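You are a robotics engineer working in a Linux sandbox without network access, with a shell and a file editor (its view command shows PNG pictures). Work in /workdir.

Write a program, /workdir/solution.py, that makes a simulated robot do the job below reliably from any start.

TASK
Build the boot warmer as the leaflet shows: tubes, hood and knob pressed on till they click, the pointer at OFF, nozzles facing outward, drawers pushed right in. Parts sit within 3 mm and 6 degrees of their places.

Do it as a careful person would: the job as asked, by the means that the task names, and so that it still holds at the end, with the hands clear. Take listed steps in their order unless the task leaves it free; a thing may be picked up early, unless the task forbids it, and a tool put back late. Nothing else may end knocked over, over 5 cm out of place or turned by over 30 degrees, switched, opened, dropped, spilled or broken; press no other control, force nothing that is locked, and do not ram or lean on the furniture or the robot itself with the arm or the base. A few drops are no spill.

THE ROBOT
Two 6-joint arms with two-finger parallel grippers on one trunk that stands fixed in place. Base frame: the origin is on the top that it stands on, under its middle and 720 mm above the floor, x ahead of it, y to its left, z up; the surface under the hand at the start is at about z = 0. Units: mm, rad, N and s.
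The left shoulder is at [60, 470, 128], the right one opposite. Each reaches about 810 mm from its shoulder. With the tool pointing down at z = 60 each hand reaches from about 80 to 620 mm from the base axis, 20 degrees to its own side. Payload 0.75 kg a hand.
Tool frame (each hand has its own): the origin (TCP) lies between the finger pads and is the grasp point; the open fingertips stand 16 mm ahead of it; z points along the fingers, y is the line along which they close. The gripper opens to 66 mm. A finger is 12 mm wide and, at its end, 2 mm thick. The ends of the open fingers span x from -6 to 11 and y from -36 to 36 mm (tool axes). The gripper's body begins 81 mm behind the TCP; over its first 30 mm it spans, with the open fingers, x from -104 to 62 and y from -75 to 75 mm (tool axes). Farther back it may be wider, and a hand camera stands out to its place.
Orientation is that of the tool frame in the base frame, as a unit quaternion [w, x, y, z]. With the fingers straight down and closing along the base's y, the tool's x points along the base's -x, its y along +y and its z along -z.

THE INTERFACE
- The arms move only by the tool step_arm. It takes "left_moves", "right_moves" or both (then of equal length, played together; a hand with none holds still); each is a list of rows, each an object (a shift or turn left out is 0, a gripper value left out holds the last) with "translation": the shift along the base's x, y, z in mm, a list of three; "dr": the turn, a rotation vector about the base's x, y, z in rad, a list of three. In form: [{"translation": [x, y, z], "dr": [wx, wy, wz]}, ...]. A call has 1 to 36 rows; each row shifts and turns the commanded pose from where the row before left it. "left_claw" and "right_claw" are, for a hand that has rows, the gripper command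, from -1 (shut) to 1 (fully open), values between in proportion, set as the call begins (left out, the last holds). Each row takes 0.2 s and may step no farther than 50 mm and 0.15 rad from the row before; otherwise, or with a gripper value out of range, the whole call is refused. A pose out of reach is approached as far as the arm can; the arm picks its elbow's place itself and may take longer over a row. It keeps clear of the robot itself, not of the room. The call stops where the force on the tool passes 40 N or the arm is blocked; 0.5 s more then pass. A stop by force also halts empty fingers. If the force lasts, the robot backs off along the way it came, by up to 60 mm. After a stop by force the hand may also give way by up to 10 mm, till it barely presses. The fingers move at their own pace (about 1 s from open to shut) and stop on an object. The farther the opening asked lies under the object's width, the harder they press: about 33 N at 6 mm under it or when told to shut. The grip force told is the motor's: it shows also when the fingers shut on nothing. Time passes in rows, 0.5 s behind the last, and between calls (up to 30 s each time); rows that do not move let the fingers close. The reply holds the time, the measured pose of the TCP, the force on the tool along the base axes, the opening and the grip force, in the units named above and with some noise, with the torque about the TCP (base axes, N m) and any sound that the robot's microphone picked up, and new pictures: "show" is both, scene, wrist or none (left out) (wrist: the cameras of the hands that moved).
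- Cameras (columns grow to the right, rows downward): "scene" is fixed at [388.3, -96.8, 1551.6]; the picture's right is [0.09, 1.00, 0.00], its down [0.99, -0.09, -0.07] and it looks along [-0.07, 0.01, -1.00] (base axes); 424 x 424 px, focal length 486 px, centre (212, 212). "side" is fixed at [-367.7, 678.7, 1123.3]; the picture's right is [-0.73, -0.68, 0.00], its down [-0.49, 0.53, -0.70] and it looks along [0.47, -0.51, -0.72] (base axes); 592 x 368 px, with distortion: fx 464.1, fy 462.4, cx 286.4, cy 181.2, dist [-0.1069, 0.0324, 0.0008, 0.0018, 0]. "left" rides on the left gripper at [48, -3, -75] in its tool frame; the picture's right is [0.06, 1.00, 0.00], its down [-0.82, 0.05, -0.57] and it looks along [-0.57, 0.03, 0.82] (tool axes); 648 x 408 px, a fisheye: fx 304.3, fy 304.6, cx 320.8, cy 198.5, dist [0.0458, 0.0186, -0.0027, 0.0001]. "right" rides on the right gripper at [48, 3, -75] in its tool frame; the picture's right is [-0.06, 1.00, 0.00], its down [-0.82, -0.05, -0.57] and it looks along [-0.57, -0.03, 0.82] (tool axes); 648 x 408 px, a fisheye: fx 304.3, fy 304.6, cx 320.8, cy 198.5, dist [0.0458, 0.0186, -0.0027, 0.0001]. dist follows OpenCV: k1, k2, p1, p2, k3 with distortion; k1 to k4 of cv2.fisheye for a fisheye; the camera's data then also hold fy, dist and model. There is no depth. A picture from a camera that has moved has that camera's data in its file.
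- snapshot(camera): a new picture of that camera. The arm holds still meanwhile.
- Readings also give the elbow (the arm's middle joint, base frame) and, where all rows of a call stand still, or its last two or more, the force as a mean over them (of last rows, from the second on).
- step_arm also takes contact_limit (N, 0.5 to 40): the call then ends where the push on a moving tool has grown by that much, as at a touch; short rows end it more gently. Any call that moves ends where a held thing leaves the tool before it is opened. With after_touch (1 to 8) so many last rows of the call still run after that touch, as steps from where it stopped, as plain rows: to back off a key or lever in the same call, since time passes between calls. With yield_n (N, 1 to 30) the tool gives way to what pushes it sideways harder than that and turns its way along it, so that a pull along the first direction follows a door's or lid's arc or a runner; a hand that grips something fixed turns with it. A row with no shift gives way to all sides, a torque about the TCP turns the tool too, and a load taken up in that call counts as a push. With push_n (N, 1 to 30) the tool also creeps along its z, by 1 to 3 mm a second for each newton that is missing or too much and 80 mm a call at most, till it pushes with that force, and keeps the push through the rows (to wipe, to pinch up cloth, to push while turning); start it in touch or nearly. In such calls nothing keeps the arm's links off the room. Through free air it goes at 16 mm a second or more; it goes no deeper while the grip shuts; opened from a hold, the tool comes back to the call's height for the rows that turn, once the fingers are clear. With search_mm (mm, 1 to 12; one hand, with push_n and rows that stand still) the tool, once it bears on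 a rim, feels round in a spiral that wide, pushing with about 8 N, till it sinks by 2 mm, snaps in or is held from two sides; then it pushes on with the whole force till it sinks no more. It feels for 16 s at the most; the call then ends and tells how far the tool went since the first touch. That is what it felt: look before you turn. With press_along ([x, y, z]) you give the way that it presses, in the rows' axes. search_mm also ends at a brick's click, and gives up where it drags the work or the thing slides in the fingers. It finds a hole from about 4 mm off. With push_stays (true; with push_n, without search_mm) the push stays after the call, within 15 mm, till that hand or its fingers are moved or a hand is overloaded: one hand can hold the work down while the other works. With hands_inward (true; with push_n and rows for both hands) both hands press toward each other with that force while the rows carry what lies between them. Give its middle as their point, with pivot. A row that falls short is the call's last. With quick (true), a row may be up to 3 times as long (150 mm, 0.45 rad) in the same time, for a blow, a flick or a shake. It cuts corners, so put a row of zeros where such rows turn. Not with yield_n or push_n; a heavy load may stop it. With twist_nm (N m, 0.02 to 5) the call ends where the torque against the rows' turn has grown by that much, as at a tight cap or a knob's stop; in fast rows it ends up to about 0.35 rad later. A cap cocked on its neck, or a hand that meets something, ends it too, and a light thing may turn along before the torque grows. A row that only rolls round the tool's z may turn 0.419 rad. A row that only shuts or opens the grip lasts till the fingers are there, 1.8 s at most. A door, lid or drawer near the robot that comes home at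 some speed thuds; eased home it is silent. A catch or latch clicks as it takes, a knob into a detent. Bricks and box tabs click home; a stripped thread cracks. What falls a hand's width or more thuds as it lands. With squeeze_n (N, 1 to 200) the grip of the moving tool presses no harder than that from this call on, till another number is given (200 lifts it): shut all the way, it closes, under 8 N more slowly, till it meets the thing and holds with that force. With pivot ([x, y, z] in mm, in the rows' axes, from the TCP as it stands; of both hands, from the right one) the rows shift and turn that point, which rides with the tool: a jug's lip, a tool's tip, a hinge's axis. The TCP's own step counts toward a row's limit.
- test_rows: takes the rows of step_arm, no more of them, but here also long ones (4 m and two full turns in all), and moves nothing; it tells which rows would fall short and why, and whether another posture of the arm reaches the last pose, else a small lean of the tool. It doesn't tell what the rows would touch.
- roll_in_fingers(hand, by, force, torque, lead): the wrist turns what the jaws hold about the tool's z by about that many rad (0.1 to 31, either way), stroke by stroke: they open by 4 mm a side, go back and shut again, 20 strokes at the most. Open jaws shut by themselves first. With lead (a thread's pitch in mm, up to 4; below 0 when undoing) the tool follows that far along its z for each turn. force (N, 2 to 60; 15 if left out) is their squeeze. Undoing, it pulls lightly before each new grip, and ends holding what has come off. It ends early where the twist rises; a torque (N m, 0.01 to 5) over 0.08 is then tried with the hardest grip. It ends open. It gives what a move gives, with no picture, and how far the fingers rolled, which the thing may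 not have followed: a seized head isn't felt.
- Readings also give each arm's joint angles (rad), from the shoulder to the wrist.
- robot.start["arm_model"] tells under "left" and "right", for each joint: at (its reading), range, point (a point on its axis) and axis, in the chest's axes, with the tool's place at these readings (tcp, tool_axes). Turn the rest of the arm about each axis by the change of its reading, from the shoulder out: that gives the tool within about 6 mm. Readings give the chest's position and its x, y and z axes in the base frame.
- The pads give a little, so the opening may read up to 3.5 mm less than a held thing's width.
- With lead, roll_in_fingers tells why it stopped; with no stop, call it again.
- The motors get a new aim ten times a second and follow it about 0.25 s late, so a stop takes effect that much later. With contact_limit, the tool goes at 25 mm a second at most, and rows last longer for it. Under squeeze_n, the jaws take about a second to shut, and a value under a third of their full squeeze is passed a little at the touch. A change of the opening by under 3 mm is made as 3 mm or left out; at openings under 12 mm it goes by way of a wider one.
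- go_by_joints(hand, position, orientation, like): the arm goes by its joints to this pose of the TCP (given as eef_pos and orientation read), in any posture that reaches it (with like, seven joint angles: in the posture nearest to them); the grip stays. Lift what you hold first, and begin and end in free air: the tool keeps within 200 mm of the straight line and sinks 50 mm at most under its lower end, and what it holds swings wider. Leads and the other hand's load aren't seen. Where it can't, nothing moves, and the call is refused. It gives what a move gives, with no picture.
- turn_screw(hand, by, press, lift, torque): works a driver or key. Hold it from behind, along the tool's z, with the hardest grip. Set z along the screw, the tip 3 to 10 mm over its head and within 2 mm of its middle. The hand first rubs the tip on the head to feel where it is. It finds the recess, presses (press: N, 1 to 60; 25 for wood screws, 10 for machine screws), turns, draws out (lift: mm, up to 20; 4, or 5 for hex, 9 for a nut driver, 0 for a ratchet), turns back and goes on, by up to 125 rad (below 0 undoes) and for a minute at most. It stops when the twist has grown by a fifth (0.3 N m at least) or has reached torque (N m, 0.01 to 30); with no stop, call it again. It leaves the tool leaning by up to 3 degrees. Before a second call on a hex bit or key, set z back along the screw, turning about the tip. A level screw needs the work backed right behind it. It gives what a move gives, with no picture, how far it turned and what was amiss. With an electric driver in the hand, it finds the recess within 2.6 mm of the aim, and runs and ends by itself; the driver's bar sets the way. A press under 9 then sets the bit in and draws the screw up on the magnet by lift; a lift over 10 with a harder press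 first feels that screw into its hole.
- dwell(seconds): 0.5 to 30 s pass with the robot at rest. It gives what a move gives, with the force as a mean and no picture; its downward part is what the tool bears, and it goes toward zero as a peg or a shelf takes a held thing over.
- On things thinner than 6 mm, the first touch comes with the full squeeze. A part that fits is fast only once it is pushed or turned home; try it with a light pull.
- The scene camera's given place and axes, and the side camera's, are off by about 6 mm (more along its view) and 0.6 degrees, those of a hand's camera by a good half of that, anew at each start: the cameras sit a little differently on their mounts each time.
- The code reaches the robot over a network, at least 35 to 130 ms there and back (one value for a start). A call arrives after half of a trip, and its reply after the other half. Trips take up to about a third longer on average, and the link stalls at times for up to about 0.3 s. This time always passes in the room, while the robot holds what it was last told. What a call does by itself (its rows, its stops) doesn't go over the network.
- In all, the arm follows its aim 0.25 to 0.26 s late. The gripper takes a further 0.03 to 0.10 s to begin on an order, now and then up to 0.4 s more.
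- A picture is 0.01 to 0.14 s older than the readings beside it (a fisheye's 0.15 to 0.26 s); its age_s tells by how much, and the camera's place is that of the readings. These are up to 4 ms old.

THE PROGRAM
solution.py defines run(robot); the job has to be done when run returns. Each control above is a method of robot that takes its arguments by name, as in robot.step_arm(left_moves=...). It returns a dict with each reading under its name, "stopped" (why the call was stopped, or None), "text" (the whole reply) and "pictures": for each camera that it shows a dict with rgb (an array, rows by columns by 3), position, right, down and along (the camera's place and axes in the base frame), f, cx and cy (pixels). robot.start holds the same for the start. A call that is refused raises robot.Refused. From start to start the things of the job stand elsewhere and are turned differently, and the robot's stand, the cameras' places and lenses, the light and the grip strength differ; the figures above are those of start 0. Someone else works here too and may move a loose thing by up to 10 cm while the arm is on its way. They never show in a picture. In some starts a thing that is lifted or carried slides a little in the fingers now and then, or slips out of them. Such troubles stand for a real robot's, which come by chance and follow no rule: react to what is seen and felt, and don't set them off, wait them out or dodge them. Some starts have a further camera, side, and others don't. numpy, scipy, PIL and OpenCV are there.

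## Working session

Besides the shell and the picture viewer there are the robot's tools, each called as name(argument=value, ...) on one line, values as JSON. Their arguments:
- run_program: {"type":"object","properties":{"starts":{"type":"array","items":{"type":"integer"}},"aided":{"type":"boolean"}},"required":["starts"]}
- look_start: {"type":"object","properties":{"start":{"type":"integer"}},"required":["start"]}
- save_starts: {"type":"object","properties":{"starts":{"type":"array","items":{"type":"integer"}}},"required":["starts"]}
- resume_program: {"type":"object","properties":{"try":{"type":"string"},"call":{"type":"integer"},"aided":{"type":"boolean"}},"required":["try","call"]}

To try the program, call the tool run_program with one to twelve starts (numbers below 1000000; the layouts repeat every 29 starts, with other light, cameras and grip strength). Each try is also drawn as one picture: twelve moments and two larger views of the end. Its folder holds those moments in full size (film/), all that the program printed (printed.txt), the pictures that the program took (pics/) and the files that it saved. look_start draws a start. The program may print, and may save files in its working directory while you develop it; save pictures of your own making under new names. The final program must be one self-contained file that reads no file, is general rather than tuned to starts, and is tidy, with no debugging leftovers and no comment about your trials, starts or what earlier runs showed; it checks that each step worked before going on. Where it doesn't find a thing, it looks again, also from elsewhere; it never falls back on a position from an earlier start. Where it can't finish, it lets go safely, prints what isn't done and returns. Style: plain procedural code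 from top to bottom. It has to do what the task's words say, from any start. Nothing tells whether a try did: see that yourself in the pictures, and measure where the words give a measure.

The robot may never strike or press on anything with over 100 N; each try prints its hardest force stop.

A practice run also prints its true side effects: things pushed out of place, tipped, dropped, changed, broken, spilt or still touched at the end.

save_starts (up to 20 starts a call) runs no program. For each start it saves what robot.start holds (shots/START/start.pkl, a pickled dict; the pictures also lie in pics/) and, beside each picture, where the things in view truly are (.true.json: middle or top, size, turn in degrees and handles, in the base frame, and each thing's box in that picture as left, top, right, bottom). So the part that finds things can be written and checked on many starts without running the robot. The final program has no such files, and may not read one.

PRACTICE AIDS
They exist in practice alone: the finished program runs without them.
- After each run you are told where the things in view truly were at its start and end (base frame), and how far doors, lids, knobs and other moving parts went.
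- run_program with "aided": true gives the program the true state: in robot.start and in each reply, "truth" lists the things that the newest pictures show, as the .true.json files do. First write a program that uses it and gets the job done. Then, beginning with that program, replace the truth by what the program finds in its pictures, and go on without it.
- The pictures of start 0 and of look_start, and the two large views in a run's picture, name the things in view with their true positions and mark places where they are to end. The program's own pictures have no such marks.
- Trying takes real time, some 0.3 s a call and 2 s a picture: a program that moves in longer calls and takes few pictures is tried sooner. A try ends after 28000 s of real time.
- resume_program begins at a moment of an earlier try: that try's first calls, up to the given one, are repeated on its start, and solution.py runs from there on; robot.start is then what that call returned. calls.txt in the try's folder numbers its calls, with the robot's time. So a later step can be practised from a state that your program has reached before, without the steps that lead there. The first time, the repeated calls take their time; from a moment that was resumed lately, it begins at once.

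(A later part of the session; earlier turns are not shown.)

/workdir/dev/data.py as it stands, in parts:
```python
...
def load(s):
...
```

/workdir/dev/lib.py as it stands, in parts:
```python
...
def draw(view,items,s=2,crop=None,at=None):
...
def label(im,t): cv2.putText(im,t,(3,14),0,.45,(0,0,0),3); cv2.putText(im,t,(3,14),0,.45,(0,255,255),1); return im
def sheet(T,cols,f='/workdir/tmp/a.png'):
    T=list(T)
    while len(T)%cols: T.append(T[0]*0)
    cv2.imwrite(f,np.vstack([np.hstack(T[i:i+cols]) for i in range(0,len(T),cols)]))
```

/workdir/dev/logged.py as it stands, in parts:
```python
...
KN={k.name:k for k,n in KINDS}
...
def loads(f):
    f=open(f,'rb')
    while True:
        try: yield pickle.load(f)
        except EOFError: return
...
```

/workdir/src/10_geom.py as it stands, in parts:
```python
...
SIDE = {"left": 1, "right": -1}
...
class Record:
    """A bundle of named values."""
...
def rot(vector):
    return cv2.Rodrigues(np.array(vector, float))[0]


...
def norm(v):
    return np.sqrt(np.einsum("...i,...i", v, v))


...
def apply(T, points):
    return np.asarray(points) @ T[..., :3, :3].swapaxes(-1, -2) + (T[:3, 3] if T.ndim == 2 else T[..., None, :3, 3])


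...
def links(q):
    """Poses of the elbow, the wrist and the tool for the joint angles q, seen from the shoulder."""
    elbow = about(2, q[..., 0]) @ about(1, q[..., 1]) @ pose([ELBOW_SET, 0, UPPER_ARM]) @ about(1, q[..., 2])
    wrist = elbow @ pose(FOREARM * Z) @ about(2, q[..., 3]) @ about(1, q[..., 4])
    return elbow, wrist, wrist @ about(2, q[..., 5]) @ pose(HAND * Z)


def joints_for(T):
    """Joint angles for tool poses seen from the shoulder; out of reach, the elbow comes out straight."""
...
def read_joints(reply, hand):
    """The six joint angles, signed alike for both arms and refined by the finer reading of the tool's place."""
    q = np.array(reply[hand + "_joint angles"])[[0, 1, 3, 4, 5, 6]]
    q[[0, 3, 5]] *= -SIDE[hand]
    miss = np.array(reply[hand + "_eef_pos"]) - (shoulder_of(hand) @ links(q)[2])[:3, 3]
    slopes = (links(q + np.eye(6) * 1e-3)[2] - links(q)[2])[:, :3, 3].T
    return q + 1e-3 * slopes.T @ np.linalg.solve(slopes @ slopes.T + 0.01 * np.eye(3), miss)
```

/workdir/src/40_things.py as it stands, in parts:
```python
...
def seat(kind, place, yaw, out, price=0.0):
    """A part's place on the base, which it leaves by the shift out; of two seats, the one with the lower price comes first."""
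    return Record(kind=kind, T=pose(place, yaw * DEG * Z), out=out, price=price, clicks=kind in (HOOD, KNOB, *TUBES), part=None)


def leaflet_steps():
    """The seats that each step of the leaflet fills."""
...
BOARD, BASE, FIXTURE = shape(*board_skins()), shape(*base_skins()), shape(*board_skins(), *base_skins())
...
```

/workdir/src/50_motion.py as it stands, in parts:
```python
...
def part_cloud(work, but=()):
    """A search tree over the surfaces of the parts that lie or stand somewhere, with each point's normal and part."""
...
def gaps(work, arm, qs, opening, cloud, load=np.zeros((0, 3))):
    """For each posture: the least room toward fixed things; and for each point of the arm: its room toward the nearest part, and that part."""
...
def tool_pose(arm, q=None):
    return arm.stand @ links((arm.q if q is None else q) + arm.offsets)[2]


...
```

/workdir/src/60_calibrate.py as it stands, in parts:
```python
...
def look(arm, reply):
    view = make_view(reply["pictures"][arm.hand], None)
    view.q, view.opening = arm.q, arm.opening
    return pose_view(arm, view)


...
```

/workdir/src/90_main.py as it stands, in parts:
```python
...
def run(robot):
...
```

run_program(starts=[8,9], aided=true)

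```text
start 8: the program ran to its end; ended at 375 s after 152 calls; force stops 1, the hardest at 50 N; side effects: warmer filter0 is still touched; warmer tube0 is still touched; picture: runs/014_start8/film.png
truly, at the start (base frame, mm): orange nozzle middle [446.0, 127.0, 27.0], turned 125.0 degrees; orange nozzle middle [432.0, -274.0, 24.0], turned 117.0 degrees; orange nozzle middle [439.0, 270.0, 49.0], turned 0.0 degrees; orange nozzle middle [439.0, -320.0, 49.0], turned 0.0 degrees; white filter cartridge middle [254.0, 430.0, 10.0], turned -30.0 degrees; blue drip drawer middle [175.0, 152.0, 19.0], turned -160.0 degrees; white filter cartridge middle [244.0, -394.0, 31.0], turned 67.0 degrees; blue drip drawer middle [224.0, -228.0, 22.0], turned -155.0 degrees; long air tube middle [456.0, 501.0, 17.0], turned 2.0 degrees; long air tube middle [488.0, -441.0, 25.0], turned -29.0 degrees; short air tube middle [404.0, 385.0, 26.0], turned 154.0 degrees; short air tube middle [386.0, -500.0, 18.0], turned -98.0 degrees; grey filter hood middle [211.0, 317.0, 25.0], turned 114.0 degrees; red timer knob middle [308.0, -385.0, 18.0], turned -145.0 degrees; leaflet middle [619.0, 360.0, 133.0], turned -90.0 degrees; boot warmer base middle [345.0, -25.0, 49.0], turned -90.0 degrees
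truly, at the end (base frame, mm): orange nozzle middle [446.0, 127.0, 27.0], turned 125.0 degrees; orange nozzle middle [432.0, -274.0, 24.0], turned 117.0 degrees; orange nozzle middle [439.0, 270.0, 49.0], turned 0.0 degrees; orange nozzle middle [439.0, -320.0, 49.0], turned 0.0 degrees; white filter cartridge middle [312.0, 410.0, 94.0], turned 111.0 degrees; blue drip drawer middle [346.0, 84.0, 29.0], turned 90.0 degrees; white filter cartridge middle [244.0, -394.0, 31.0], turned 67.0 degrees; blue drip drawer middle [346.0, -134.0, 29.0], turned -90.0 degrees; long air tube middle [453.0, 501.0, 18.0], turned 6.0 degrees; long air tube middle [488.0, -441.0, 25.0], turned -29.0 degrees; short air tube middle [404.0, 385.0, 26.0], turned 154.0 degrees; short air tube middle [386.0, -500.0, 18.0], turned -98.0 degrees; grey filter hood middle [211.0, 317.0, 25.0], turned 114.0 degrees; red timer knob middle [308.0, -385.0, 18.0], turned -145.0 degrees; leaflet middle [619.0, 360.0, 133.0], turned -90.0 degrees; leaflet middle [619.0, -410.0, 133.0], turned -90.0 degrees
cartridge: the arm cannot go straight there; trying again
stopped in row 30 (left hand): the force on the tool passed its limit at 50 N (the readings are from after the stop); the commanded pose is now the measured one

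start 9: the program ran to its end; ended at 1062 s after 620 calls; force stops 0; side effects: none; picture: runs/014_start9/film.png
truly, at the start (base frame, mm): orange nozzle middle [500.0, 189.0, 20.0], turned -134.0 degrees; orange nozzle middle [463.0, -283.0, 24.0], turned 119.0 degrees; orange nozzle middle [439.0, 270.0, 49.0], turned 0.0 degrees; orange nozzle middle [439.0, -320.0, 49.0], turned 0.0 degrees; white filter cartridge middle [274.0, 279.0, 31.0], turned -55.0 degrees; blue drip drawer middle [185.0, 147.0, 20.0], turned -107.0 degrees; white filter cartridge middle [226.0, -489.0, 22.0], turned -69.0 degrees; blue drip drawer middle [213.0, -252.0, 22.0], turned 15.0 degrees; long air tube middle [450.0, 360.0, 89.0], turned -90.0 degrees; long air tube middle [475.0, -454.0, 24.0], turned 176.0 degrees; short air tube middle [312.0, 414.0, 24.0], turned 121.0 degrees; short air tube middle [392.0, -373.0, 28.0], turned -65.0 degrees; grey filter hood middle [191.0, 287.0, 23.0], turned -156.0 degrees; red timer knob middle [159.0, -359.0, 9.0], turned -56.0 degrees; leaflet middle [619.0, 360.0, 133.0], turned -90.0 degrees; leaflet middle [619.0, -410.0, 133.0], turned -90.0 degrees
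truly, at the end (base frame, mm): orange nozzle middle [499.0, 190.0, 18.0], turned -137.0 degrees; orange nozzle middle [411.0, -342.0, 24.0], turned 119.0 degrees; orange nozzle middle [383.0, 211.0, 49.0], turned 0.0 degrees; orange nozzle middle [387.0, -379.0, 49.0], turned 0.0 degrees; white filter cartridge middle [218.0, 219.0, 31.0], turned -55.0 degrees; blue drip drawer middle [292.0, -194.0, 29.0], turned -89.0 degrees; white filter cartridge middle [215.0, -525.0, 22.0], turned -26.0 degrees; blue drip drawer middle [290.0, 25.0, 29.0], turned 90.0 degrees; long air tube middle [450.0, 359.0, 78.0], turned -96.0 degrees; long air tube middle [425.0, -514.0, 24.0], turned 177.0 degrees; short air tube middle [264.0, 350.0, 24.0], turned 32.0 degrees; short air tube middle [341.0, -432.0, 27.0], turned -27.0 degrees; grey filter hood middle [133.0, 228.0, 23.0], turned -161.0 degrees; red timer knob middle [132.0, -364.0, 9.0], turned -83.0 degrees; leaflet middle [619.0, 360.0, 133.0], turned -90.0 degrees; leaflet middle [619.0, -410.0, 133.0], turned -90.0 degrees
long tube: stopped in row 30 (left hand): the arm was blocked (hand on something outside); the commanded pose is now the measured one; trying again
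hood: the hood is not where it was; trying again
the cartridge could not be fitted
```

```bash
cd /workdir; cat runs/014_start8/out.txt | cut -c1-190 | grep -v spot | head -120
```

```text
   again short tube 0.52 1761 [ 0.1 -0.7 -0.4]
== #44 t=217 drawer right cost 0.1 grip 2 from [-121.5 -203.1   21.7] to seat [   0.  -108.7   17.2]
   seen 0.72 [ 0.6  0.3 -0.  -0.3 -0.3  1. ] err[-0.8 -0.4  0.7] yaw -155/-155 tilt 0/0
   seen 0.64 [-0.3 -0.2 -0.1  0.3 -0.1 -0.5] err[-0.5 -0.5  0.2] yaw -155/-155 tilt 1/0
   at [-0.  -0.2  0.2 -0.2 -0.1  0.4] [ 0.9  3.7 -0.1]
   shut 12.9 13.3 [0.6 1.8 0. ]
   held [0.6 0.4 0.5 0.5 0.3 0.5] [-0.1 -0.7  0.6 -0.4  0.3  0.2] open 12.9 err[-1.1 -1.2 -0.2] yaw -156/-155 tilt 0/1
   held [0.7 0.5 0.5 0.6 0.4 0.4] [-0.   0.3  0.   0.7  0.2 -0.8] open 12.9 err[-0.8 -1.9  1. ] yaw -90/-90 tilt 3/3
   support 0.79 54 [-0.   0.  -0.   0.1 -0.  -0.3]
   held [0.7 0.4 0.5 0.5 0.4 0.5] [-0.2  0.6  0.3 -1.2  0.1 -0. ] open 12.9 err[ 0.1 -0.8  0.5] yaw -90/-90 tilt 1/1
   support 1.00 9 [ 0.   0.  -0.  -0.   0.   0.1]
   mouth [0. 0.] [ -0.  -74.3  -0. ] [-1.1 -2.2  0.8]
      feed 71.3 lag 0.5 [ -1.  -71.8  -1. ] [-2.6 -1.4 -0.8]
      feed 68.3 lag 1.3 [ -0.5 -69.6  -0.7] [-2.5 -2.4  0.5]
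      feed 65.3 lag 1.8 [ -1.1 -67.   -0.8] [-2.1 -2.1  0.2]
      feed 62.3 lag 1.4 [ -0.9 -63.7  -0.8] [-1.6 -1.9 -0.1]
      feed 59.3 lag 2.1 [ -1.2 -61.4  -0.7] [-2.5 -1.8 -0.3]
      feed 54.3 lag 2.2 [ -0.4 -56.5  -0.8] [-2.5 -1.9  1.4]
      feed 49.3 lag 2.8 [  0.2 -52.1  -0.7] [-2.5 -2.6  2.6]
      feed 44.3 lag 2.1 [  0.2 -46.4  -0.8] [-1.6 -3.2  2.5]
      feed 39.3 lag 0.4 [  0.4 -39.6  -0.5] [-2.8 -3.4  2.3]
      feed 34.3 lag 0.8 [  0.1 -35.1  -0.5] [-3.2 -2.5  1.4]
      feed 29.3 lag 0.9 [  0.3 -30.2  -0.3] [-3.3 -2.3  0.6]
      feed 24.3 lag 0.8 [  0.1 -25.1  -0.2] [-2.3 -1.4 -0.3]
      feed 19.3 lag 0.0 [ -0.1 -19.3  -0.4] [-2.9 -1.7  0.3]
      feed 14.3 lag 1.0 [  0.3 -15.3  -0.7] [-3.3 -3.9  4.3]
      feed 9.3 lag 0.8 [ -0.1 -10.   -0.5] [-2.2 -3.1  4.1]
      feed 4.3 lag 0.8 [-0.1 -5.1 -0.4] [-3.6 -3.4  3. ]
      feed 1.3 lag 0.8 [-0.  -2.1 -0.4] [-4.2 -3.8  4.9]
      feed -1.7 lag 3.1 [ 0.  -1.5 -0.5] [-8.1 -8.2  6.6]
      eased [ 0.1 -1.4 -0.5] [-0.9 -0.8  7.5]
   support 0.64 1197 [-0.2  0.1 -0.  -0.8 -1.1  0.8]
   placed 0.61 [ 0.8 -0.4 -0.5] turn 0.7 err[-0.8 -1.5  1.1] yaw -90/-90 tilt 0/0
== #89 t=275 drawer left cost 0.3 grip 2 from [-170.2  177.1   18.7] to seat [ -0.6 107.5  17.2]
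   seen 0.70 [ 0.1 -0.  -0.  -0.4 -0.7  0.6] err[-0.6 -0.6  0.4] yaw -160/-160 tilt 7/7
   seen 0.65 [ 0.1  0.1  0.1 -0.1  0.1 -0.1] err[-0.7 -0.5  0.3] yaw -160/-160 tilt 7/7
   at [ 0.1  0.  -0.3 -0.1 -1.   0.2] [-0.6 -1.9 -2.2]
   shut 12.9 13.3 [-0.4 -0.6 -0.1]
   held [0.6 0.4 0.4 0.4 0.4 0.4] [ 0.1  0.3 -0.7  0.6 -0.9 -1.1] open 12.9 err[-2.6 -0.3  0.9] yaw -159/-160 tilt 6/7
   held [0.6 0.5 0.5 0.4 0.3 0.4] [ 0.1 -1.4  0.8  0.1 -0.3  0. ] open 12.9 err[-0.5  2.1  1.1] yaw 89/90 tilt 2/2
   support 0.98 24 [ 0.1  0.   0.   0.  -0.1  0.2]
   held [0.6 0.4 0.5 0.4 0.4 0.4] [-0.3 -0.9 -0.1 -0.4  0.   1.9] open 12.9 err[-0.2  0.8  0. ] yaw 90/90 tilt 0/0
   support 0.79 33 [ 0.1  0.   0.   0.6 -0.2  0.1]
   mouth [0. 0.] [ 0.3 74.6  0.1] [-1.2  1.   0.7]
      feed 71.6 lag -0.9 [ 0.7 70.7  0.8] [-2.8  2.7 -0.2]
      feed 68.6 lag -1.7 [-0.7 66.9  0.3] [-1.7  2.2  1. ]
      feed 65.6 lag -0.5 [-0.1 65.   0.7] [-2.7  1.5  0.2]
      feed 62.6 lag 0.6 [-1.2 63.1 -0. ] [-1.6  1.8  1.2]
      feed 59.6 lag 0.1 [-0.1 59.7  0. ] [-2.3  2.3  0.1]
      feed 54.6 lag -0.3 [-0.9 54.2 -0.3] [-2.1  2.5  0.1]
      feed 49.6 lag -0.6 [-0.1 48.9 -0.6] [-1.3  2.4  0.3]
      feed 44.6 lag -1.2 [ 0.1 43.4 -0.3] [-3.   1.9  0.4]
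      feed 39.6 lag -2.4 [ 0.2 37.2 -0. ] [-2.7  2.6  0. ]
      feed 34.6 lag -1.3 [ 0.  33.2  0.7] [-3.3  2.7  0.1]
      feed 29.6 lag -1.0 [ 0.  28.5  1.1] [-2.3  2.5 -1.1]
      feed 24.6 lag -0.9 [ 0.3 23.6  0.9] [-2.8  2.2 -0.2]
      feed 19.6 lag -1.8 [ 0.3 17.8  0.3] [-2.9  2.1 -0.6]
      feed 14.6 lag -0.4 [-0.2 14.1  0.7] [-2.5  2.2 -0.5]
      feed 9.6 lag 0.1 [0.3 9.6 0.2] [-3.2  2.   0.5]
      feed 4.6 lag -0.3 [ 0.3  4.3 -0.2] [-3.7  3.3  0. ]
      feed 1.6 lag 1.0 [0.5 2.6 0. ] [-4.   4.2  1.6]
      feed -1.4 lag 4.0 [ 0.5  2.7 -0.6] [-7.5  9.8  3.7]
      press 7 [ 0.5  2.7 -0.3] [-5.9 11.1 -3.4] [ 0.5  0.4 -0.4]
      eased [0.5 2.6 0.1] [-2.9  2.8 -0.8]
   support 0.67 1176 [ 0.   0.2 -0.1 -0.4  1.2  0.2]
   placed 0.73 [ 0.9  1.2 -0.3] turn 1.1 err[-0.4  0.9  0.7] yaw 90/90 tilt 1/0
== #135 t=334 cartridge right cost 0.4 grip 21 from [-101.  -369.4   30.8] to seat [40.3 -0.4 59. ]
   seen 0.97 [-165.4   69.4   -0.2   -0.3    0.4    1.5] err[-0.3  0.   1.2] yaw 67/67 tilt 180/0
== #137 t=340 cartridge left cost 1.3 grip 100 from [-90.8 455.7  10.7] to seat [ 2.3 -0.3 59. ]
   seen 0.85 [-0.4  0.1  0.3 -0.3 -0.4 -0.8] err[-0.1  0.3 -0.2] yaw 150/-30 tilt 90/90
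   seen 0.84 [-0.1  0.1 -0.3 -0.  -0.2 -0.1] err[-0.2  0.1 -0.3] yaw 149/-30 tilt 90/90
   at [-0.  -0.1 -0.1  0.4 -0.  -0.5] [0.8 0.3 1. ]
   shut 44.9 46 [1.  1.1 2.6]
   held [0.8 0.8 0.6 0.4 0.3 0.3] [-0.2 10.7 -0.1 -1.4  0.9  4. ] open 44.9 err[-1.9 -3.6 -5.9] yaw 150/-30 tilt 79/90
   held [0.8 0.7 0.9 0.8 0.3 0.4] [ -0.3 -10.7  -0.    2.4  -0.8  -5. ] open 44.9 err[-1.  -1.5  1.7] yaw -130/49 tilt 39/38
   support 0.85 1416 [-0.1  0.3  0.4 -2.2 -1.4 -0.7]
!! TROUBLE the arm cannot go straight there
   #152 stopped in row 30 (left hand): the force on the tool passed its limit at 50 N (the readings are from after the stop); the commanded pose is now the measured one []
!! GAVE UP stopped in row 30 (left hand): the force on the tool passed its limit at 50 N (the readings are from after the stop); the commanded pose is now the measured one
END #152 t=375 cpu=61 ['cartridge', 'cartridge', 'hood', 'knob', 'long tube', 'long tube', 'short tube', 'short tube', 'nozzle', 'nozzle', 'nozzle', 'nozzle']
```

```bash
cd /workdir && cat runs/014_start9/out.txt | cut -c1-190 | grep -v "feed\|  spot" | head -90
```

```text
== #37 t=169 drawer right cost 0.1 grip 2 from [-160.   172.2   19.2] to seat [   0.  -108.7   17.2]
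   seen 0.55 [-0.   0.4 -0.1 -1.  -1.6  1. ] err[-1.  -1.3  0.3] yaw -107/-107 tilt 10/10
   seen 0.51 [-0.  -0.1 -0.1 -0.1 -0.  -0. ] err[-1.1 -1.4  0.2] yaw -108/-107 tilt 10/10
   at [ 0.1  0.1 -0.1 -0.1 -0.5  0.2] [-1.3 -6.5 -0.1]
   shut 12.7 13.3 [ 0.5 -2.8  0.8]
   held [0.6 0.4 0.4 0.5 0.3 0.3] [ 0.6 -0.7  0.   0.3 -0.6  1.1] open 12.7 err[-0.5 -1.6 -0.3] yaw -108/-107 tilt 10/10
   held [0.6 0.4 0.5 0.5 0.4 0.4] [ 0.5  0.   0.8  0.2  0.1 -0.2] open 12.7 err[ 0.8 -2.1  0.4] yaw -92/-90 tilt 3/3
   support 0.53 270 [-0.1  0.1 -0.  -0.2  0.1  0.3]
   held [0.6 0.4 0.5 0.3 0.4 0.5] [-0.5  0.  -0.6  0.3  0.1 -0.3] open 12.7 err[ 0.8 -1.5  0.7] yaw -89/-88 tilt 0/1
   support 0.67 96 [ 0.   0.  -0.   0.4  0.1  0.8]
   mouth [0. 0.] [ -0.1 -75.1  -0.3] [ 2.5  1.8 -1.3]
      press 7 [ 0.4 -2.2 -1.3] [-2.1 -7.6 -0.4] [-0.5  0.2 -0.4]
      eased [ 0.5 -2.2 -1.3] [-0.1  0.5  1.4]
   support 0.58 1215 [-0.2  0.1 -0.1 -0.3 -1.2  1. ]
   placed 0.59 [ 0.7 -0.4 -0.6] turn 0.8 err[-0.4 -1.5  1.2] yaw -90/-90 tilt 1/0
== #84 t=244 drawer right cost 2.4 grip 1 from [-132.1 -226.8   21.6] to flat [-200.  -112.3   -0.1]
   seen 0.60 [-0.3 -0.2 -0.1 -0.4  0.2  0.9] err[-0.6  0.4  0.5] yaw 15/15 tilt 1/0
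   seen 0.56 [ 0.1 -0.  -0.1 -0.  -0.2 -0.1] err[-0.6  0.2  0.4] yaw 15/15 tilt 1/0
   at [ 0.1 -0.2 -0.2  0.6  0.7 -0.3] [0.7 0.4 1.2]
   shut 12.9 13.3 [ 0.8 -1.3  5.8]
   held [0.5 0.6 0.4 0.3 0.3 0.4] [ 0.7  1.6 -0.4 -0.3  0.9  0.3] open 12.7 err[-0.8 -0.3  0.6] yaw 16/16 tilt 2/0
   held [0.5 0.3 0.3 0.3 0.3 0.4] [-0.7 -4.1 -0.3  0.1 -0.1 -2.4] open 12.7 err[-0.7  0.1 -0.2] yaw 90/90 tilt 5/3
   held [0.5 0.2 0.3 0.6 0.3 0.4] [ 0.   2.6 -0.2  0.3  0.1  1.5] open 12.7 err[-0.2 -1.1  0.1] yaw 90/90 tilt 3/3
   mouth [0. 0.] [ 0.1 -0.5  5.5] [ 0.3  0.8 -2. ]
      eased [ 0.3 -0.1  0.7] [1.4 4.1 2.3]
   left 0.64 err[-0.1  0.2  0.6] yaw 90/90 tilt 1/0
== #109 t=276 drawer left cost 0.1 grip 2 from [-200.1 -111.8   13.6] to seat [  0.1 107.4  17.2]
   seen 0.76 [-0.4 -0.4  0.   0.6  1.2 -0. ] err[0.5 1.4 0.6] yaw 90/90 tilt 0/0
   seen 0.47 [-0.8  0.1 -0.1 -0.3  0.5  1.1] err[0.1 1.9 1.7] yaw 90/90 tilt 1/0
   at [ 0.  -0.2  0.2  0.4  0.3 -0.5] [-0.7  5.1  0.1]
   shut 12.9 13.3 [0.3 2.8 1. ]
   held [0.7 0.5 0.5 0.4 0.4 0.5] [-0.4  0.4 -0.8 -0.6  0.6 -0.7] open 12.9 err[0.9 1.6 0.4] yaw 91/90 tilt 0/0
   held [0.6 0.4 0.5 0.6 0.5 0.5] [ 0.6  0.2  0.1  0.2 -0.1 -0.1] open 12.7 err[ 0.6  1.9 -0.2] yaw 90/89 tilt 2/2
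   support 0.61 270 [ 0.2  0.   0.  -0.1 -0.2  0.1]
   held [0.6 0.4 0.5 0.6 0.5 0.5] [-0.9 -0.2  0.  -0.   0.2  0.1] open 12.7 err[1.  1.3 0.9] yaw 90/89 tilt 1/0
   support 0.64 234 [ 0.1 -0.   0.   0.3  0.1  0.6]
   mouth [0. 0.] [-0.5 75.5 -0.5] [ 3.4 -2.7 -2.1]
      press 7 [ 0.1 65.6  0.3] [ 0.6  1.7 -1.3] [-0.6 -0.1  0.5]
      eased [ 1.1  3.1 -1.3] [-1.7  2.6  4.9]
   support 0.64 1146 [ 0.1  0.1  0.1 -0.4  2.2  0.9]
   placed 0.68 [ 0.5  0.6 -0.7] turn 1.3 err[0.3 1.5 1. ] yaw 89/89 tilt 1/0
== #154 t=334 cartridge right cost 0.5 grip 20 from [-118.9 -464.2   21.7] to seat [ 2.9  1.  59. ]
   seen 0.89 [168.   64.1   0.7   0.9  -0.1   1.9] err[ 1.  -0.3  1.6] yaw -69/-69 tilt 180/0
== #156 t=342 cartridge left cost 0.6 grip 21 from [-71.  304.3  31.3] to seat [ 2.9  1.  59. ]
   seen 0.98 [-0.   0.2 -0.1 -0.2  0.2 -0.5] err[-0.2  0.5 -0.2] yaw -55/-55 tilt 0/0
   seen 0.94 [-147.6 -103.     0.1    0.2    0.1    2.2] err[-0.   0.6  2. ] yaw 125/-55 tilt 180/0
== #159 t=350 cartridge left cost 7.2 grip 174 from [-71.  304.6  33. ] to flat [-135.1  177.    19.1]
   seen 0.57 [147.7 100.8  13.6   1.7   1.    0.1] err[1.7 1.6 2. ] yaw -56/-55 tilt 9/0
== #160 t=359 cartridge left cost 0.6 grip 21 from [-69.3 305.6  33. ] to seat [ 2.9  1.  59. ]
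   seen 0.95 [147.  100.3  23.3   0.8  -0.3  -0.7] err[2.5 1.2 1.3] yaw 125/-55 tilt 174/0
== #161 t=365 long tube left cost 5.5 grip 81 from [105.1 385.4  89.9] to flat [-267.  -201.7   18.9]
   seen 0.78 [ 0.5 -0.  -0.1  0.2 -1.4  4. ] err[ 0.3 -1.1  4.9] yaw -1/-90 tilt 0/0
   seen 0.54 [-0.1 -0.2  2.3 -0.2  0.2 -0.2] err[ 0.2 -0.8  4.7] yaw 1/-90 tilt 0/0
   at [-0.3  0.1 -0.2  0.3  0.7 -0.6] [ 3.1 -2.4 -0.7]
   shut 29.8 31 [ 2.8 -1.7 -0.6]
   held [0.4 0.1 0.2 0.3 0.3 0.2] [ 0.3 -0.3  0.3  6.5  1.  -6.4] open 29.8 err[ 0.  -0.4 13.2] yaw 1/-89 tilt 0/0
   #173 stopped in row 30 (left hand): the arm was blocked (hand on something outside); the commanded pose is now the measured one []
!! TROUBLE stopped in row 30 (left hand): the arm was blocked (hand on something outside); the commanded pose is now the measured one
   held [0.3 0.  0.2 0.2 0.2 0.3] [-0.  -0.  -0.   2.   0.1 -1.8] open 29.8 err[-0.6  1.6 15.9] yaw -106/163 tilt 2/2
   held [0.3 0.  0.1 0.2 0.2 0.3] [ 0.  -0.2 -0.   2.   0.1 -2.1] open 29.8 err[-0.9  1.3 19. ] yaw -105/163 tilt 1/0
   mouth [0. 0.] [ 0.8 -0.1 22.1] [ 1.7 -1.2 -0.7]
      eased [ 6.2 -2.3  7.2] [ 0.9  0.1 -1. ]
   again nozzle 0.00 1218 [-0.5 -0.4 -7.2]
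   again long tube 0.63 2070 [  0.5  -0.4 -19.2]
   again short tube 0.11 1770 [ -1.5  -6.9 -14.5]
== #209 t=497 hood left cost 2.1 grip 22 from [-153.9  312.    23.1] to flat [-236.  152.    0.]
   seen 0.04 [-1.2 14.3  4.6 -1.8  0.6  1.2] err[56.3 59.6  1.3] yaw 28/-161 tilt 4/11
!! TROUBLE the hood is not where it was
   again hood 0.03 5838 [ 5.1 -4.8 -4.1]
   again cartridge 0.06 1686 [-5.5  3.   2.4]
   again short tube 0.60 1815 [0.3 0.3 0.1]
== #220 t=542 cartridge left cost 0.6 grip 21 from [-126.4  245.2   32.1] to seat [ 2.9  1.  59. ]
   seen 0.97 [ 0.2 -0.3 -0.2 -0.7 -0.2 -1.2] err[-0.1  1.  -0. ] yaw 125/-55 tilt 0/0
   seen 0.93 [-146.3 -103.4    0.6   -0.3   -0.1    2.2] err[-0.4  0.9  2.2] yaw -55/-55 tilt 179/0
== #223 t=561 long tube left cost 2.8 grip 64 from [110.7 383.1  77.9] to holder [105. 385.  27.]
   seen 0.55 [-0.5  0.  -0.3 -0.4  0.6  1.3] err[0.3 0.7 1.3] yaw -100/163 tilt 1/0
   seen 0.49 [ 0.4 -0.1 -0.5  0.1 -0.5 -1.1] err[0.4 0.2 0.1] yaw -100/163 tilt 0/0
   at [ 0.1 -0.  -0.5  0.1  0.2  0.9] [0.  0.2 0.8]
   shut 30.4 31 [1.2 0.8 5.4]
   held [0.4 0.2 0.1 0.4 0.3 0.3] [-0.3  0.   0.3  0.4  0.3 -1. ] open 30.4 err[-0.3  0.   0.5] yaw -101/163 tilt 0/0
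   held [0.5 0.2 0.2 0.5 0.2 0.2] [ 0.   0.   0.3  0.  -0.  -0. ] open 30.4 err[-0.7  0.7 -0.2] yaw -0/-96 tilt 2/2
   support 0.09 750 [ 0.   0.  -0.1 -5.1  0.5 -0.8]
   held [0.5 0.2 0.2 0.5 0.3 0.2] [-0.  -0.   0.2 -0.   0.   0. ] open 30.4 err[ 0.  -0.1 -0. ] yaw 0/-95 tilt 1/1
   support 0.07 735 [-0.   0.  -0.  -5.5  1.3 -0.6]
   mouth [0. 0.] [ 0.1 -1.  22.4] [ 0.1 -1.4  0.8]
      eased [ -0.8   0.6 -10.7] [-0.3 -1.2  0.6]
   left 0.55 err[-0.8  0.9  1.1] yaw -1/-96 tilt 0/0
== #256 t=606 long tube left cost 2.8 grip 64 from [104.2 385.9  79.1] to holder [105. 385.  27.]
   seen 0.62 [-0.   0.  -0.3 -0.  -0.1  0.4] err[-0.9  0.8  1.5] yaw -1/-96 tilt 0/0
   seen 0.56 [-0.   0.1 -0.7  0.1 -0.1 -0.6] err[-0.8  0.8  0.9] yaw -2/-96 tilt 0/0
```

```bash
cd /workdir && cat > dev/run.py <<'E'
exec(open('/workdir/dev/lib.py').read())
exec(open('/workdir/dev/logged.py').read().split("class Logged")[0])
def note(*a): print(*a)
def keep(*a): pass
def off(*a): return ''
def rdir(name): return glob.glob('/workdir/runs/%s*'%name)[0] if not os.path.isdir('/workdir/runs/'+name) else '/workdir/runs/'+name
def state(name,n):
    d=[d for d in loads(rdir(name)+'/check.pkl') if d['n']<=n][-1]
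    steps=leaflet_steps(); work=Record(arms={h:Record(**a) for h,a in d['arms'].items()},parts=[],seats=[s for st in steps for s in st],steps=steps,dice=np.random.default_rng(0),**d['rest'])
    for nm,T,met,k in d['parts']:
        p=Record(kind=KN[nm],T=T,met=met,seat=None if k is None else work.seats[k]); work.parts.append(p)
        if p.seat: p.seat.part=p
    work.B=np.array([*[t for t in d['truth0'] if 'board' in t['name']][0]['centre'][:2],0]) if d['truth0'] else None
    return work
def logof(name): return pickle.load(open(rdir(name)+'/log.pkl','rb'))
def viewof(name,work,log,n):
    r=log[n-1][2]; h=[h for h in SIDE if h in r['pictures']][0]; arm=work.arms[h]
    p=dict(r['pictures'][h],rgb=cv2.imread('%s/pics/%03d_%s.png'%(rdir(name),n,h))[...,::-1]); arm.q=read_joints(r,h); arm.opening=r[h+'_opening']
    v=look(arm,dict(pictures={h:p})); v.truth=r.get('truth'); v.hand=h; return v
E
cat > tmp/c1.py <<'E'
exec(open('/workdir/dev/run.py').read())
name,n,h=sys.argv[1],int(sys.argv[2]),sys.argv[3]
work=state(name,n); log=logof(name); arm=work.arms[h]
nm,k,r=log[n-1]; q0=read_joints(log[n-2][2],h); print(r['text'][:900]); print(len(k[h+'_moves']),'rows; q0',q0*10,'q1',read_joints(r,h)*10)
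T=links(q0)[2]; qs=[]
for row in k[h+'_moves']:
    T=T.copy(); T[:3,3]+=row.get('translation',0); T[:3,:3]=rot(row.get('dr',[0,0,0]))@T[:3,:3]; qs.append(joints_for(T))
qs=np.array(qs); fixed,loose,own=gaps(work,arm,qs,r[h+'_opening'],part_cloud(work))
for i,q in enumerate(qs):
    t=tool_pose(arm,q); o=own[i,loose[i].argmin()]; print(i+1,(q*57.3).round(),t[:3,3].round(),(t[:3,2]*10).round(),'%.0f %.0f'%(fixed[i],loose[i].min()),o and o.kind.name)
print('end',tool_pose(arm,read_joints(r,h))[:3,3],read_joints(r,h)*57.3)
E
export OMP_NUM_THREADS=1 OPENBLAS_NUM_THREADS=1; python3 tmp/c1.py 014_start9 173 left;  python3 tmp/c1.py 014_start8 152 left | tail -42
```

```text
time: 389.8
left_eef_pos: [289.7, -123.9, 190.1]
left_orientation: [0.72, 0.55, 0.1, 0.411]
left_ft_force: [0.6, -1.1, -0.3]
left_torque: [0.09, 0.0, -0.01]
left_opening: 29.8
left_grasp_force: 33.2
left_joint angles: [1.33, 0.716, 0.0, 1.585, -2.684, 1.192, 0.867]
left_elbow: [118.0, 235.0, 315.0]
right_eef_pos: [398.4, -365.9, 375.4]
right_orientation: [-0.13, 0.774, -0.613, 0.091]
right_ft_force: [-0.3, 0.1, 0.1]
right_torque: [-0.03, -0.01, -0.03]
right_opening: 41.9
right_grasp_force: 0.1
right_joint angles: [0.3, -0.122, 0.0, 1.237, -0.002, 1.71, -1.503]
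right_elbow: [81.1, -463.0, 433.0]
left joints allow a turn about the tool's z of: [3.84, -2.094]
chest position: [0.0, 0.2, 128.2]
chest axes: [[1.0, 0.0, 0.0], [0.0, 1.0, 0.0], [0.0, 0.0, 1.0]]
stops so far: 1
stopped in row 30 (left hand): the arm was blocked (hand on something outside); the commanded pose is now the measured on
35 rows; q0 [-6.1  3.6 15.7  7.1 16.  10.4] q1 [-13.3   7.2  15.8  26.8  11.9  -8.7]
1 [-35.  19.  86.  41.  95.  63.] [108. 377. 170.] [ 2.  7. -7.] 118 0 long tube
2 [-35.  18.  84.  41.  98.  65.] [107. 377. 192.] [ 2.  7. -7.] 136 13 long tube
3 [-37.  20.  85.  46.  96.  60.] [115. 367. 182.] [ 2.  7. -6.] 115 4 long tube
4 [-39.  22.  85.  51.  95.  55.] [123. 356. 183.] [ 3.  7. -6.] 101 3 long tube
5 [-41.  23.  85.  55.  94.  50.] [130. 343. 184.] [ 4.  8. -5.] 87 15 long tube
6 [-43.  24.  86.  60.  92.  45.] [136. 328. 186.] [ 5.  8. -5.] 74 52 None
7 [-46.  25.  86.  64.  91.  40.] [141. 311. 188.] [ 6.  7. -4.] 62 52 None
8 [-48.  26.  86.  69.  90.  35.] [146. 293. 190.] [ 6.  7. -3.] 51 52 None
9 [-50.  27.  87.  73.  89.  30.] [148. 273. 192.] [ 7.  7. -3.] 43 52 None
10 [-52.  28.  87.  78.  87.  25.] [150. 252. 194.] [ 8.  6. -2.] 37 52 None
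11 [-54.  29.  87.  82.  86.  20.] [149. 229. 195.] [ 8.  6. -2.] 34 52 None
12 [-56.  31.  87.  87.  85.  15.] [147. 205. 196.] [ 9.  5. -1.] 32 52 None
13 [-57.  32.  88.  91.  84.  10.] [142. 181. 197.] [ 9.  4. -0.] 30 52 None
14 [-59.  33.  88.  95.  83.   6.] [136. 156. 197.] [9. 3. 0.] 26 52 None
15 [-61.  34.  88.  99.  82.   1.] [127. 131. 196.] [10.  2.  1.] 21 52 None
16 [-63.  35.  88. 104.  80.  -4.] [117. 105. 195.] [10.  2.  1.] 18 52 None
17 [-65.  36.  89. 108.  79.  -8.] [104.  80. 193.] [10.  1.  1.] 14 52 None
18 [-67.  37.  89. 112.  78. -13.] [ 89.  55. 190.] [10. -0.  2.] 13 52 None
19 [-69.  38.  89. 116.  77. -17.] [ 72.  30. 186.] [10. -1.  2.] 9 52 None
20 [-71.  39.  89. 120.  76. -22.] [ 53.   6. 181.] [10. -2.  2.] 2 52 None
21 [-73.  40.  90. 124.  75. -26.] [ 32. -17. 175.] [ 9. -3.  2.] -6 52 None
22 [-74.  41.  90. 128.  74. -31.] [ 10. -38. 168.] [ 9. -4.  2.] -14 52 None
23 [-76.  42.  90. 132.  73. -35.] [-15. -58. 161.] [ 8. -5.  3.] -20 52 None
24 [-78.  43.  90. 137.  71. -40.] [-41. -77. 152.] [ 8. -6.  3.] -19 52 None
25 [-80.  44.  91. 141.  70. -44.] [-68. -94. 143.] [ 7. -7.  3.] -13 52 None
26 [-82.  45.  91. 144.  69. -48.] [ -97. -108.  133.] [ 6. -7.  3.] 8 52 None
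27 [-83.  46.  91. 148.  68. -53.] [-126. -121.  122.] [ 6. -8.  2.] 10 52 None
28 [-85.  47.  91. 152.  67. -57.] [-156. -131.  110.] [ 5. -8.  2.] -4 52 None
29 [-87.  48.  92. 156.  66. -61.] [-186. -139.   98.] [ 4. -9.  2.] -17 52 None
30 [-89.  49.  92. 160.  65. -65.] [-216. -145.   85.] [ 3. -9.  2.] -31 52 None
31 [-90.  50.  92. 164.  64. -69.] [-246. -149.   72.] [  2. -10.   2.] -43 52 None
32 [-90.  53.  90. 164.  66. -70.] [-246. -151.   55.] [  2. -10.   2.] -45 52 None
33 [-90.  57.  89. 164.  68. -70.] [-246. -150.   32.] [  2. -10.   2.] -67 52 None
34 [-90.  57.  89. 164.  68. -70.] [-246. -150.   32.] [  2. -10.   2.] -67 52 None
35 [-90.  57.  89. 164.  68. -70.] [-246. -150.   32.] [  2. -10.   2.] -67 52 None
end [ -64.9 -103.7  185. ] [-76.3  41.   90.8 153.8  68.3 -49.7]
right_elbow: [76.9, -465.0, 433.0]
left joints allow a turn about the tool's z of: [2.793, -3.142]
chest position: [-0.1, 0.1, 128.0]
chest axes: [[1.0, 0.0, 0.0001], [0.0, 1.0, 0.0001], [-0.0001, -0.0001, 1.0]]
stops so far: 1, the hardest at 50 N
stopped in row 30 (left hand): the force on the tool passed its limit at 50 N (th
34 rows; q0 [-8.2  9.4  2.7 -5.6 21.5 -2.7] q1 [ 1.1  5.6 16.9 -4.7 21.4  1.5]
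1 [-44.  47.  21. -29. 121. -14.] [  8.  77. 223.] [-4. -2. -9.] 121 52 None
2 [-42.  42.  25. -27. 119. -12.] [ 25.  98. 244.] [-3. -2. -9.] 142 52 None
3 [-40.  37.  30. -24. 117. -11.] [ 39. 122. 264.] [-3. -3. -9.] 162 52 None
4 [-37.  32.  34. -22. 115. -10.] [ 51. 148. 283.] [-2. -3. -9.] 185 52 None
5 [-35.  27.  39. -19. 113.  -8.] [ 60. 176. 301.] [-1. -3. -9.] 191 52 None
6 [-32.  22.  44. -16. 110.  -7.] [ 67. 205. 318.] [ -0.  -3. -10.] 195 52 None
7 [-30.  17.  48. -14. 108.  -6.] [ 70. 236. 334.] [  0.  -3. -10.] 199 52 None
8 [-27.  11.  53. -11. 106.  -4.] [ 70. 267. 348.] [  1.  -3. -10.] 204 52 None
9 [-25.   6.  58.  -8. 104.  -3.] [ 68. 299. 361.] [  2.  -2. -10.] 208 52 None
10 [-22.   1.  63.  -6. 102.  -2.] [ 62. 330. 372.] [ 2. -2. -9.] 210 52 None
11 [-20.  -4.  67.  -3.  99.  -0.] [ 53. 362. 382.] [ 3. -2. -9.] 209 52 None
12 [-17. -10.  72.   0.  97.   1.] [ 42. 393. 389.] [ 4. -1. -9.] 205 52 None
13 [-16.  -6.  74.  -2.  99.   1.] [ 52. 392. 352.] [  3.  -1. -10.] 208 52 None
14 [-14.  -3.  76.  -4. 101.   1.] [ 55. 395. 323.] [  1.  -1. -10.] 209 52 None
15 [-13.   0.  77.  -5. 102.   1.] [ 56. 398. 295.] [  0.  -1. -10.] 210 52 None
16 [-11.   3.  79.  -7. 104.   1.] [ 55. 402. 269.] [ -1.  -1. -10.] 196 52 None
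17 [-10.   6.  81.  -8. 105.   1.] [ 53. 406. 244.] [ -2.  -1. -10.] 168 52 None
18 [ -8.   9.  82. -10. 107.   1.] [ 49. 410. 220.] [ -3.  -1. -10.] 144 52 None
19 [ -7.  12.  84. -12. 109.   1.] [ 43. 414. 199.] [-4. -2. -9.] 123 52 None
20 [ -6.  14.  85. -13. 110.   1.] [ 36. 419. 179.] [-5. -2. -9.] 105 52 None
21 [ -4.  17.  87. -15. 112.   1.] [ 29. 423. 160.] [-6. -2. -8.] 90 52 None
22 [ -3.  20.  89. -16. 113.   1.] [ 21. 426. 144.] [-6. -2. -7.] 75 52 None
23 [ -1.  23.  90. -18. 115.   1.] [ 12. 430. 129.] [-7. -3. -7.] 63 52 None
24 [ -0.  26.  92. -20. 116.   1.] [  3. 433. 116.] [-8. -3. -6.] 52 52 None
25 [  1.  29.  94. -21. 118.   1.] [ -6. 436. 104.] [-8. -4. -5.] 44 10 long tube
26 [  3.  32.  95. -23. 120.   1.] [-15. 439.  94.] [-8. -4. -4.] 21 -6 long tube
27 [  4.  34.  97. -24. 121.   1.] [-24. 442.  85.] [-9. -4. -3.] -1 -6 long tube
28 [  5.  37.  98. -26. 123.   1.] [-32. 444.  78.] [-9. -5. -2.] -21 -7 long tube
29 [  7.  40. 100. -28. 124.   1.] [-40. 446.  71.] [-9. -5. -1.] -38 -6 long tube
30 [  8.  43. 102. -29. 126.   1.] [-47. 448.  66.] [-8. -5.  0.] -54 -15 long tube
31 [ 10.  46. 103. -31. 127.   1.] [-54. 451.  61.] [-8. -6.  1.] -71 -40 long tube
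32 [ 11.  48. 105. -32. 129.   1.] [-60. 453.  57.] [-8. -6.  2.] -86 -42 long tube
33 [ 12.  51. 107. -34. 130.   1.] [-65. 455.  54.] [-7. -6.  3.] -99 -18 long tube
34 [ 14.  54. 108. -35. 132.   1.] [-70. 458.  51.] [-7. -6.  4.] -110 -2 short tube
end [-20.  445.3 102.8] [  6.1  32.3  96.9 -27.1 122.8   8.4]
```

```bash
cd /workdir && tail -1 runs/014_start9/out.txt; cat > tmp/k1.py <<'E'
exec(open('/workdir/dev/run.py').read())
# usage: name kindprefix [from to] : crops of kept fits, raw and overlaid
name,kind=sys.argv[1:3]; lo,hi=(map(int,sys.argv[3:5]) if len(sys.argv)>3 else (0,9999)); log=logof(name); tiles=[]; crop=int(os.environ.get('CROP',330)); s=float(os.environ.get('S',2))
for d in loads(rdir(name)+'/keep.pkl'):
    if d['name'].startswith(kind) and lo<=d['n']<=hi and len(tiles)<int(os.environ.get('N',12)):
        work=state(name,d['n']); v=viewof(name,work,log,d['n']); m=KN[d['name']].model if d['name'] in KN else BASE if kind=='base' else BOARD
        at=apply(d['T'],KN[d['name']].middle) if d['name'] in KN else None
        if not os.environ.get('NORAW'): tiles.append(label(draw(v,[],s,crop,at),str(d['n'])))
        tiles.append(label(draw(v,[(m,d['T'])],s,crop,at),str(d['n'])))
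sheet(tiles,int(os.environ.get('C',4)))
E
export OMP_NUM_THREADS=1 OPENBLAS_NUM_THREADS=1; S=3 CROP=380 python3 tmp/k1.py 014_start8 cart; cp tmp/a.png tmp/b.png;  S=2 CROP=380 N=8 python3 tmp/k1.py 014_start9 long
```

```text
END #620 t=1062 cpu=144 ['cartridge', 'cartridge', 'hood', 'knob', 'long tube', 'long tube', 'short tube', 'short tube', 'nozzle', 'nozzle', 'nozzle', 'nozzle'][ WARN:0@1.590] global loadsave.cpp:275 findDecoder imread_('/workdir/runs/014_start8/pics/137_right.png'): can't open/read file: check file path/integrity
Traceback (most recent call last):
  File "/workdir/tmp/k1.py", line 6, in <module>
    work=state(name,d['n']); v=viewof(name,work,log,d['n']); m=KN[d['name']].model if d['name'] in KN else BASE if kind=='base' else BOARD
                               ~~~~~~^^^^^^^^^^^^^^^^^^^^^^
  File "<string>", line 18, in viewof
TypeError: 'NoneType' object is not subscriptable
[ WARN:0@1.558] global loadsave.cpp:275 findDecoder imread_('/workdir/runs/014_start9/pics/162_left.png'): can't open/read file: check file path/integrity
Traceback (most recent call last):
  File "/workdir/tmp/k1.py", line 6, in <module>
    work=state(name,d['n']); v=viewof(name,work,log,d['n']); m=KN[d['name']].model if d['name'] in KN else BASE if kind=='base' else BOARD
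                               ~~~~~~^^^^^^^^^^^^^^^^^^^^^^
  File "<string>", line 18, in viewof
TypeError: 'NoneType' object is not subscriptable
```

```bash
cd /workdir && ls runs/014_start8/pics/*.png | xargs -n1 basename | tr '\n' ' '; ls runs/014_start9/pics/*.png | wc -l; cat runs/014_start8/pics/$(ls runs/014_start8/pics | grep json | tail -1) | head -c 600; du -sh runs; df -h /workdir | tail -1
```

```text
000_left.png 000_right.png 000_scene.png 000_side.png 003_scene.png 004_left.png 005_left.png 007_left.png 008_left.png 010_left.png 011_left.png 013_left.png 014_left.png 016_left.png 017_left.png 019_left.png 020_left.png 022_left.png 023_left.png 025_left.png 027_left.png 030_right.png 031_right.png 033_right.png 034_right.png 036_right.png 039_right.png 040_right.png 041_right.png 043_right.png 044_right.png 045_right.png 047_right.png 048_right.png 049_right.png 051_right.png 054_right.png 057_left.png 058_left.png 059_left.png 061_left.png 062_left.png 065_right.png 066_right.png 076_right.png 078_right.png 079_right.png 110_right.png 111_right.png 114_left.png 115_left.png 127_left.png 129_left.png 130_left.png 160_left.png 161_left.png 163_right.png 166_left.png 167_left.png 176_left.png 179_left.png 192
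{"position": [344.8, 81.2, 271.5], "right": [0.5719, 0.7034, -0.4221], "down": [0.8195, -0.5127, 0.2558], "along": [-0.0366, -0.4922, -0.8697], "f": 304.3, "cx": 320.8, "cy": 198.5, "fy": 304.6, "dist": [0.0458, 0.0186, -0.0027, 0.0001], "model": "fisheye", "age_s": 0.159}1.4G	runs
/dev/vda        252G  2.9G   79G   4% /
```

```bash
cd /workdir && python3 - <<'E'
s=open('dev/run.py').read()
s=s[:s.index('def logof')]+'''import json,functools
def logof(name):
    log=pickle.load(open(rdir(name)+'/log.pkl','rb')); n0=next(loads(rdir(name)+'/check.pkl'))['n'] if open(rdir(name)+'/out.txt').read(8)=='restored' else 0
    return [None]*n0+log
@functools.cache
def picsof(name):
    F=sorted(glob.glob(rdir(name)+'/pics/*_left.json')+glob.glob(rdir(name)+'/pics/*_right.json')); return F,np.array([[*j['position'],*j['along'],*j['down']] for j in map(json.load,map(open,F))])
def viewof(name,work,log,n):
    r=log[n-1][2]; h=[h for h in SIDE if h in r['pictures']][0]; arm=work.arms[h]; p=r['pictures'][h]; F,P=picsof(name)
    p=dict(p,rgb=cv2.imread(F[norm(P-[*p['position'],*p['along'],*p['down']]).argmin()][:-4]+'png')[...,::-1]); arm.q=read_joints(r,h); arm.opening=r[h+'_opening']
    v=look(arm,dict(pictures={h:p})); v.truth=r.get('truth'); v.hand=h; return v
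'''
open('dev/run.py','w').write(s)
E
export OMP_NUM_THREADS=1 OPENBLAS_NUM_THREADS=1; S=3 CROP=380 python3 tmp/k1.py 014_start8 cart; cp tmp/a.png tmp/b.png;  S=2 CROP=380 N=8 python3 tmp/k1.py 014_start9 long
```

```text
(no output)
```

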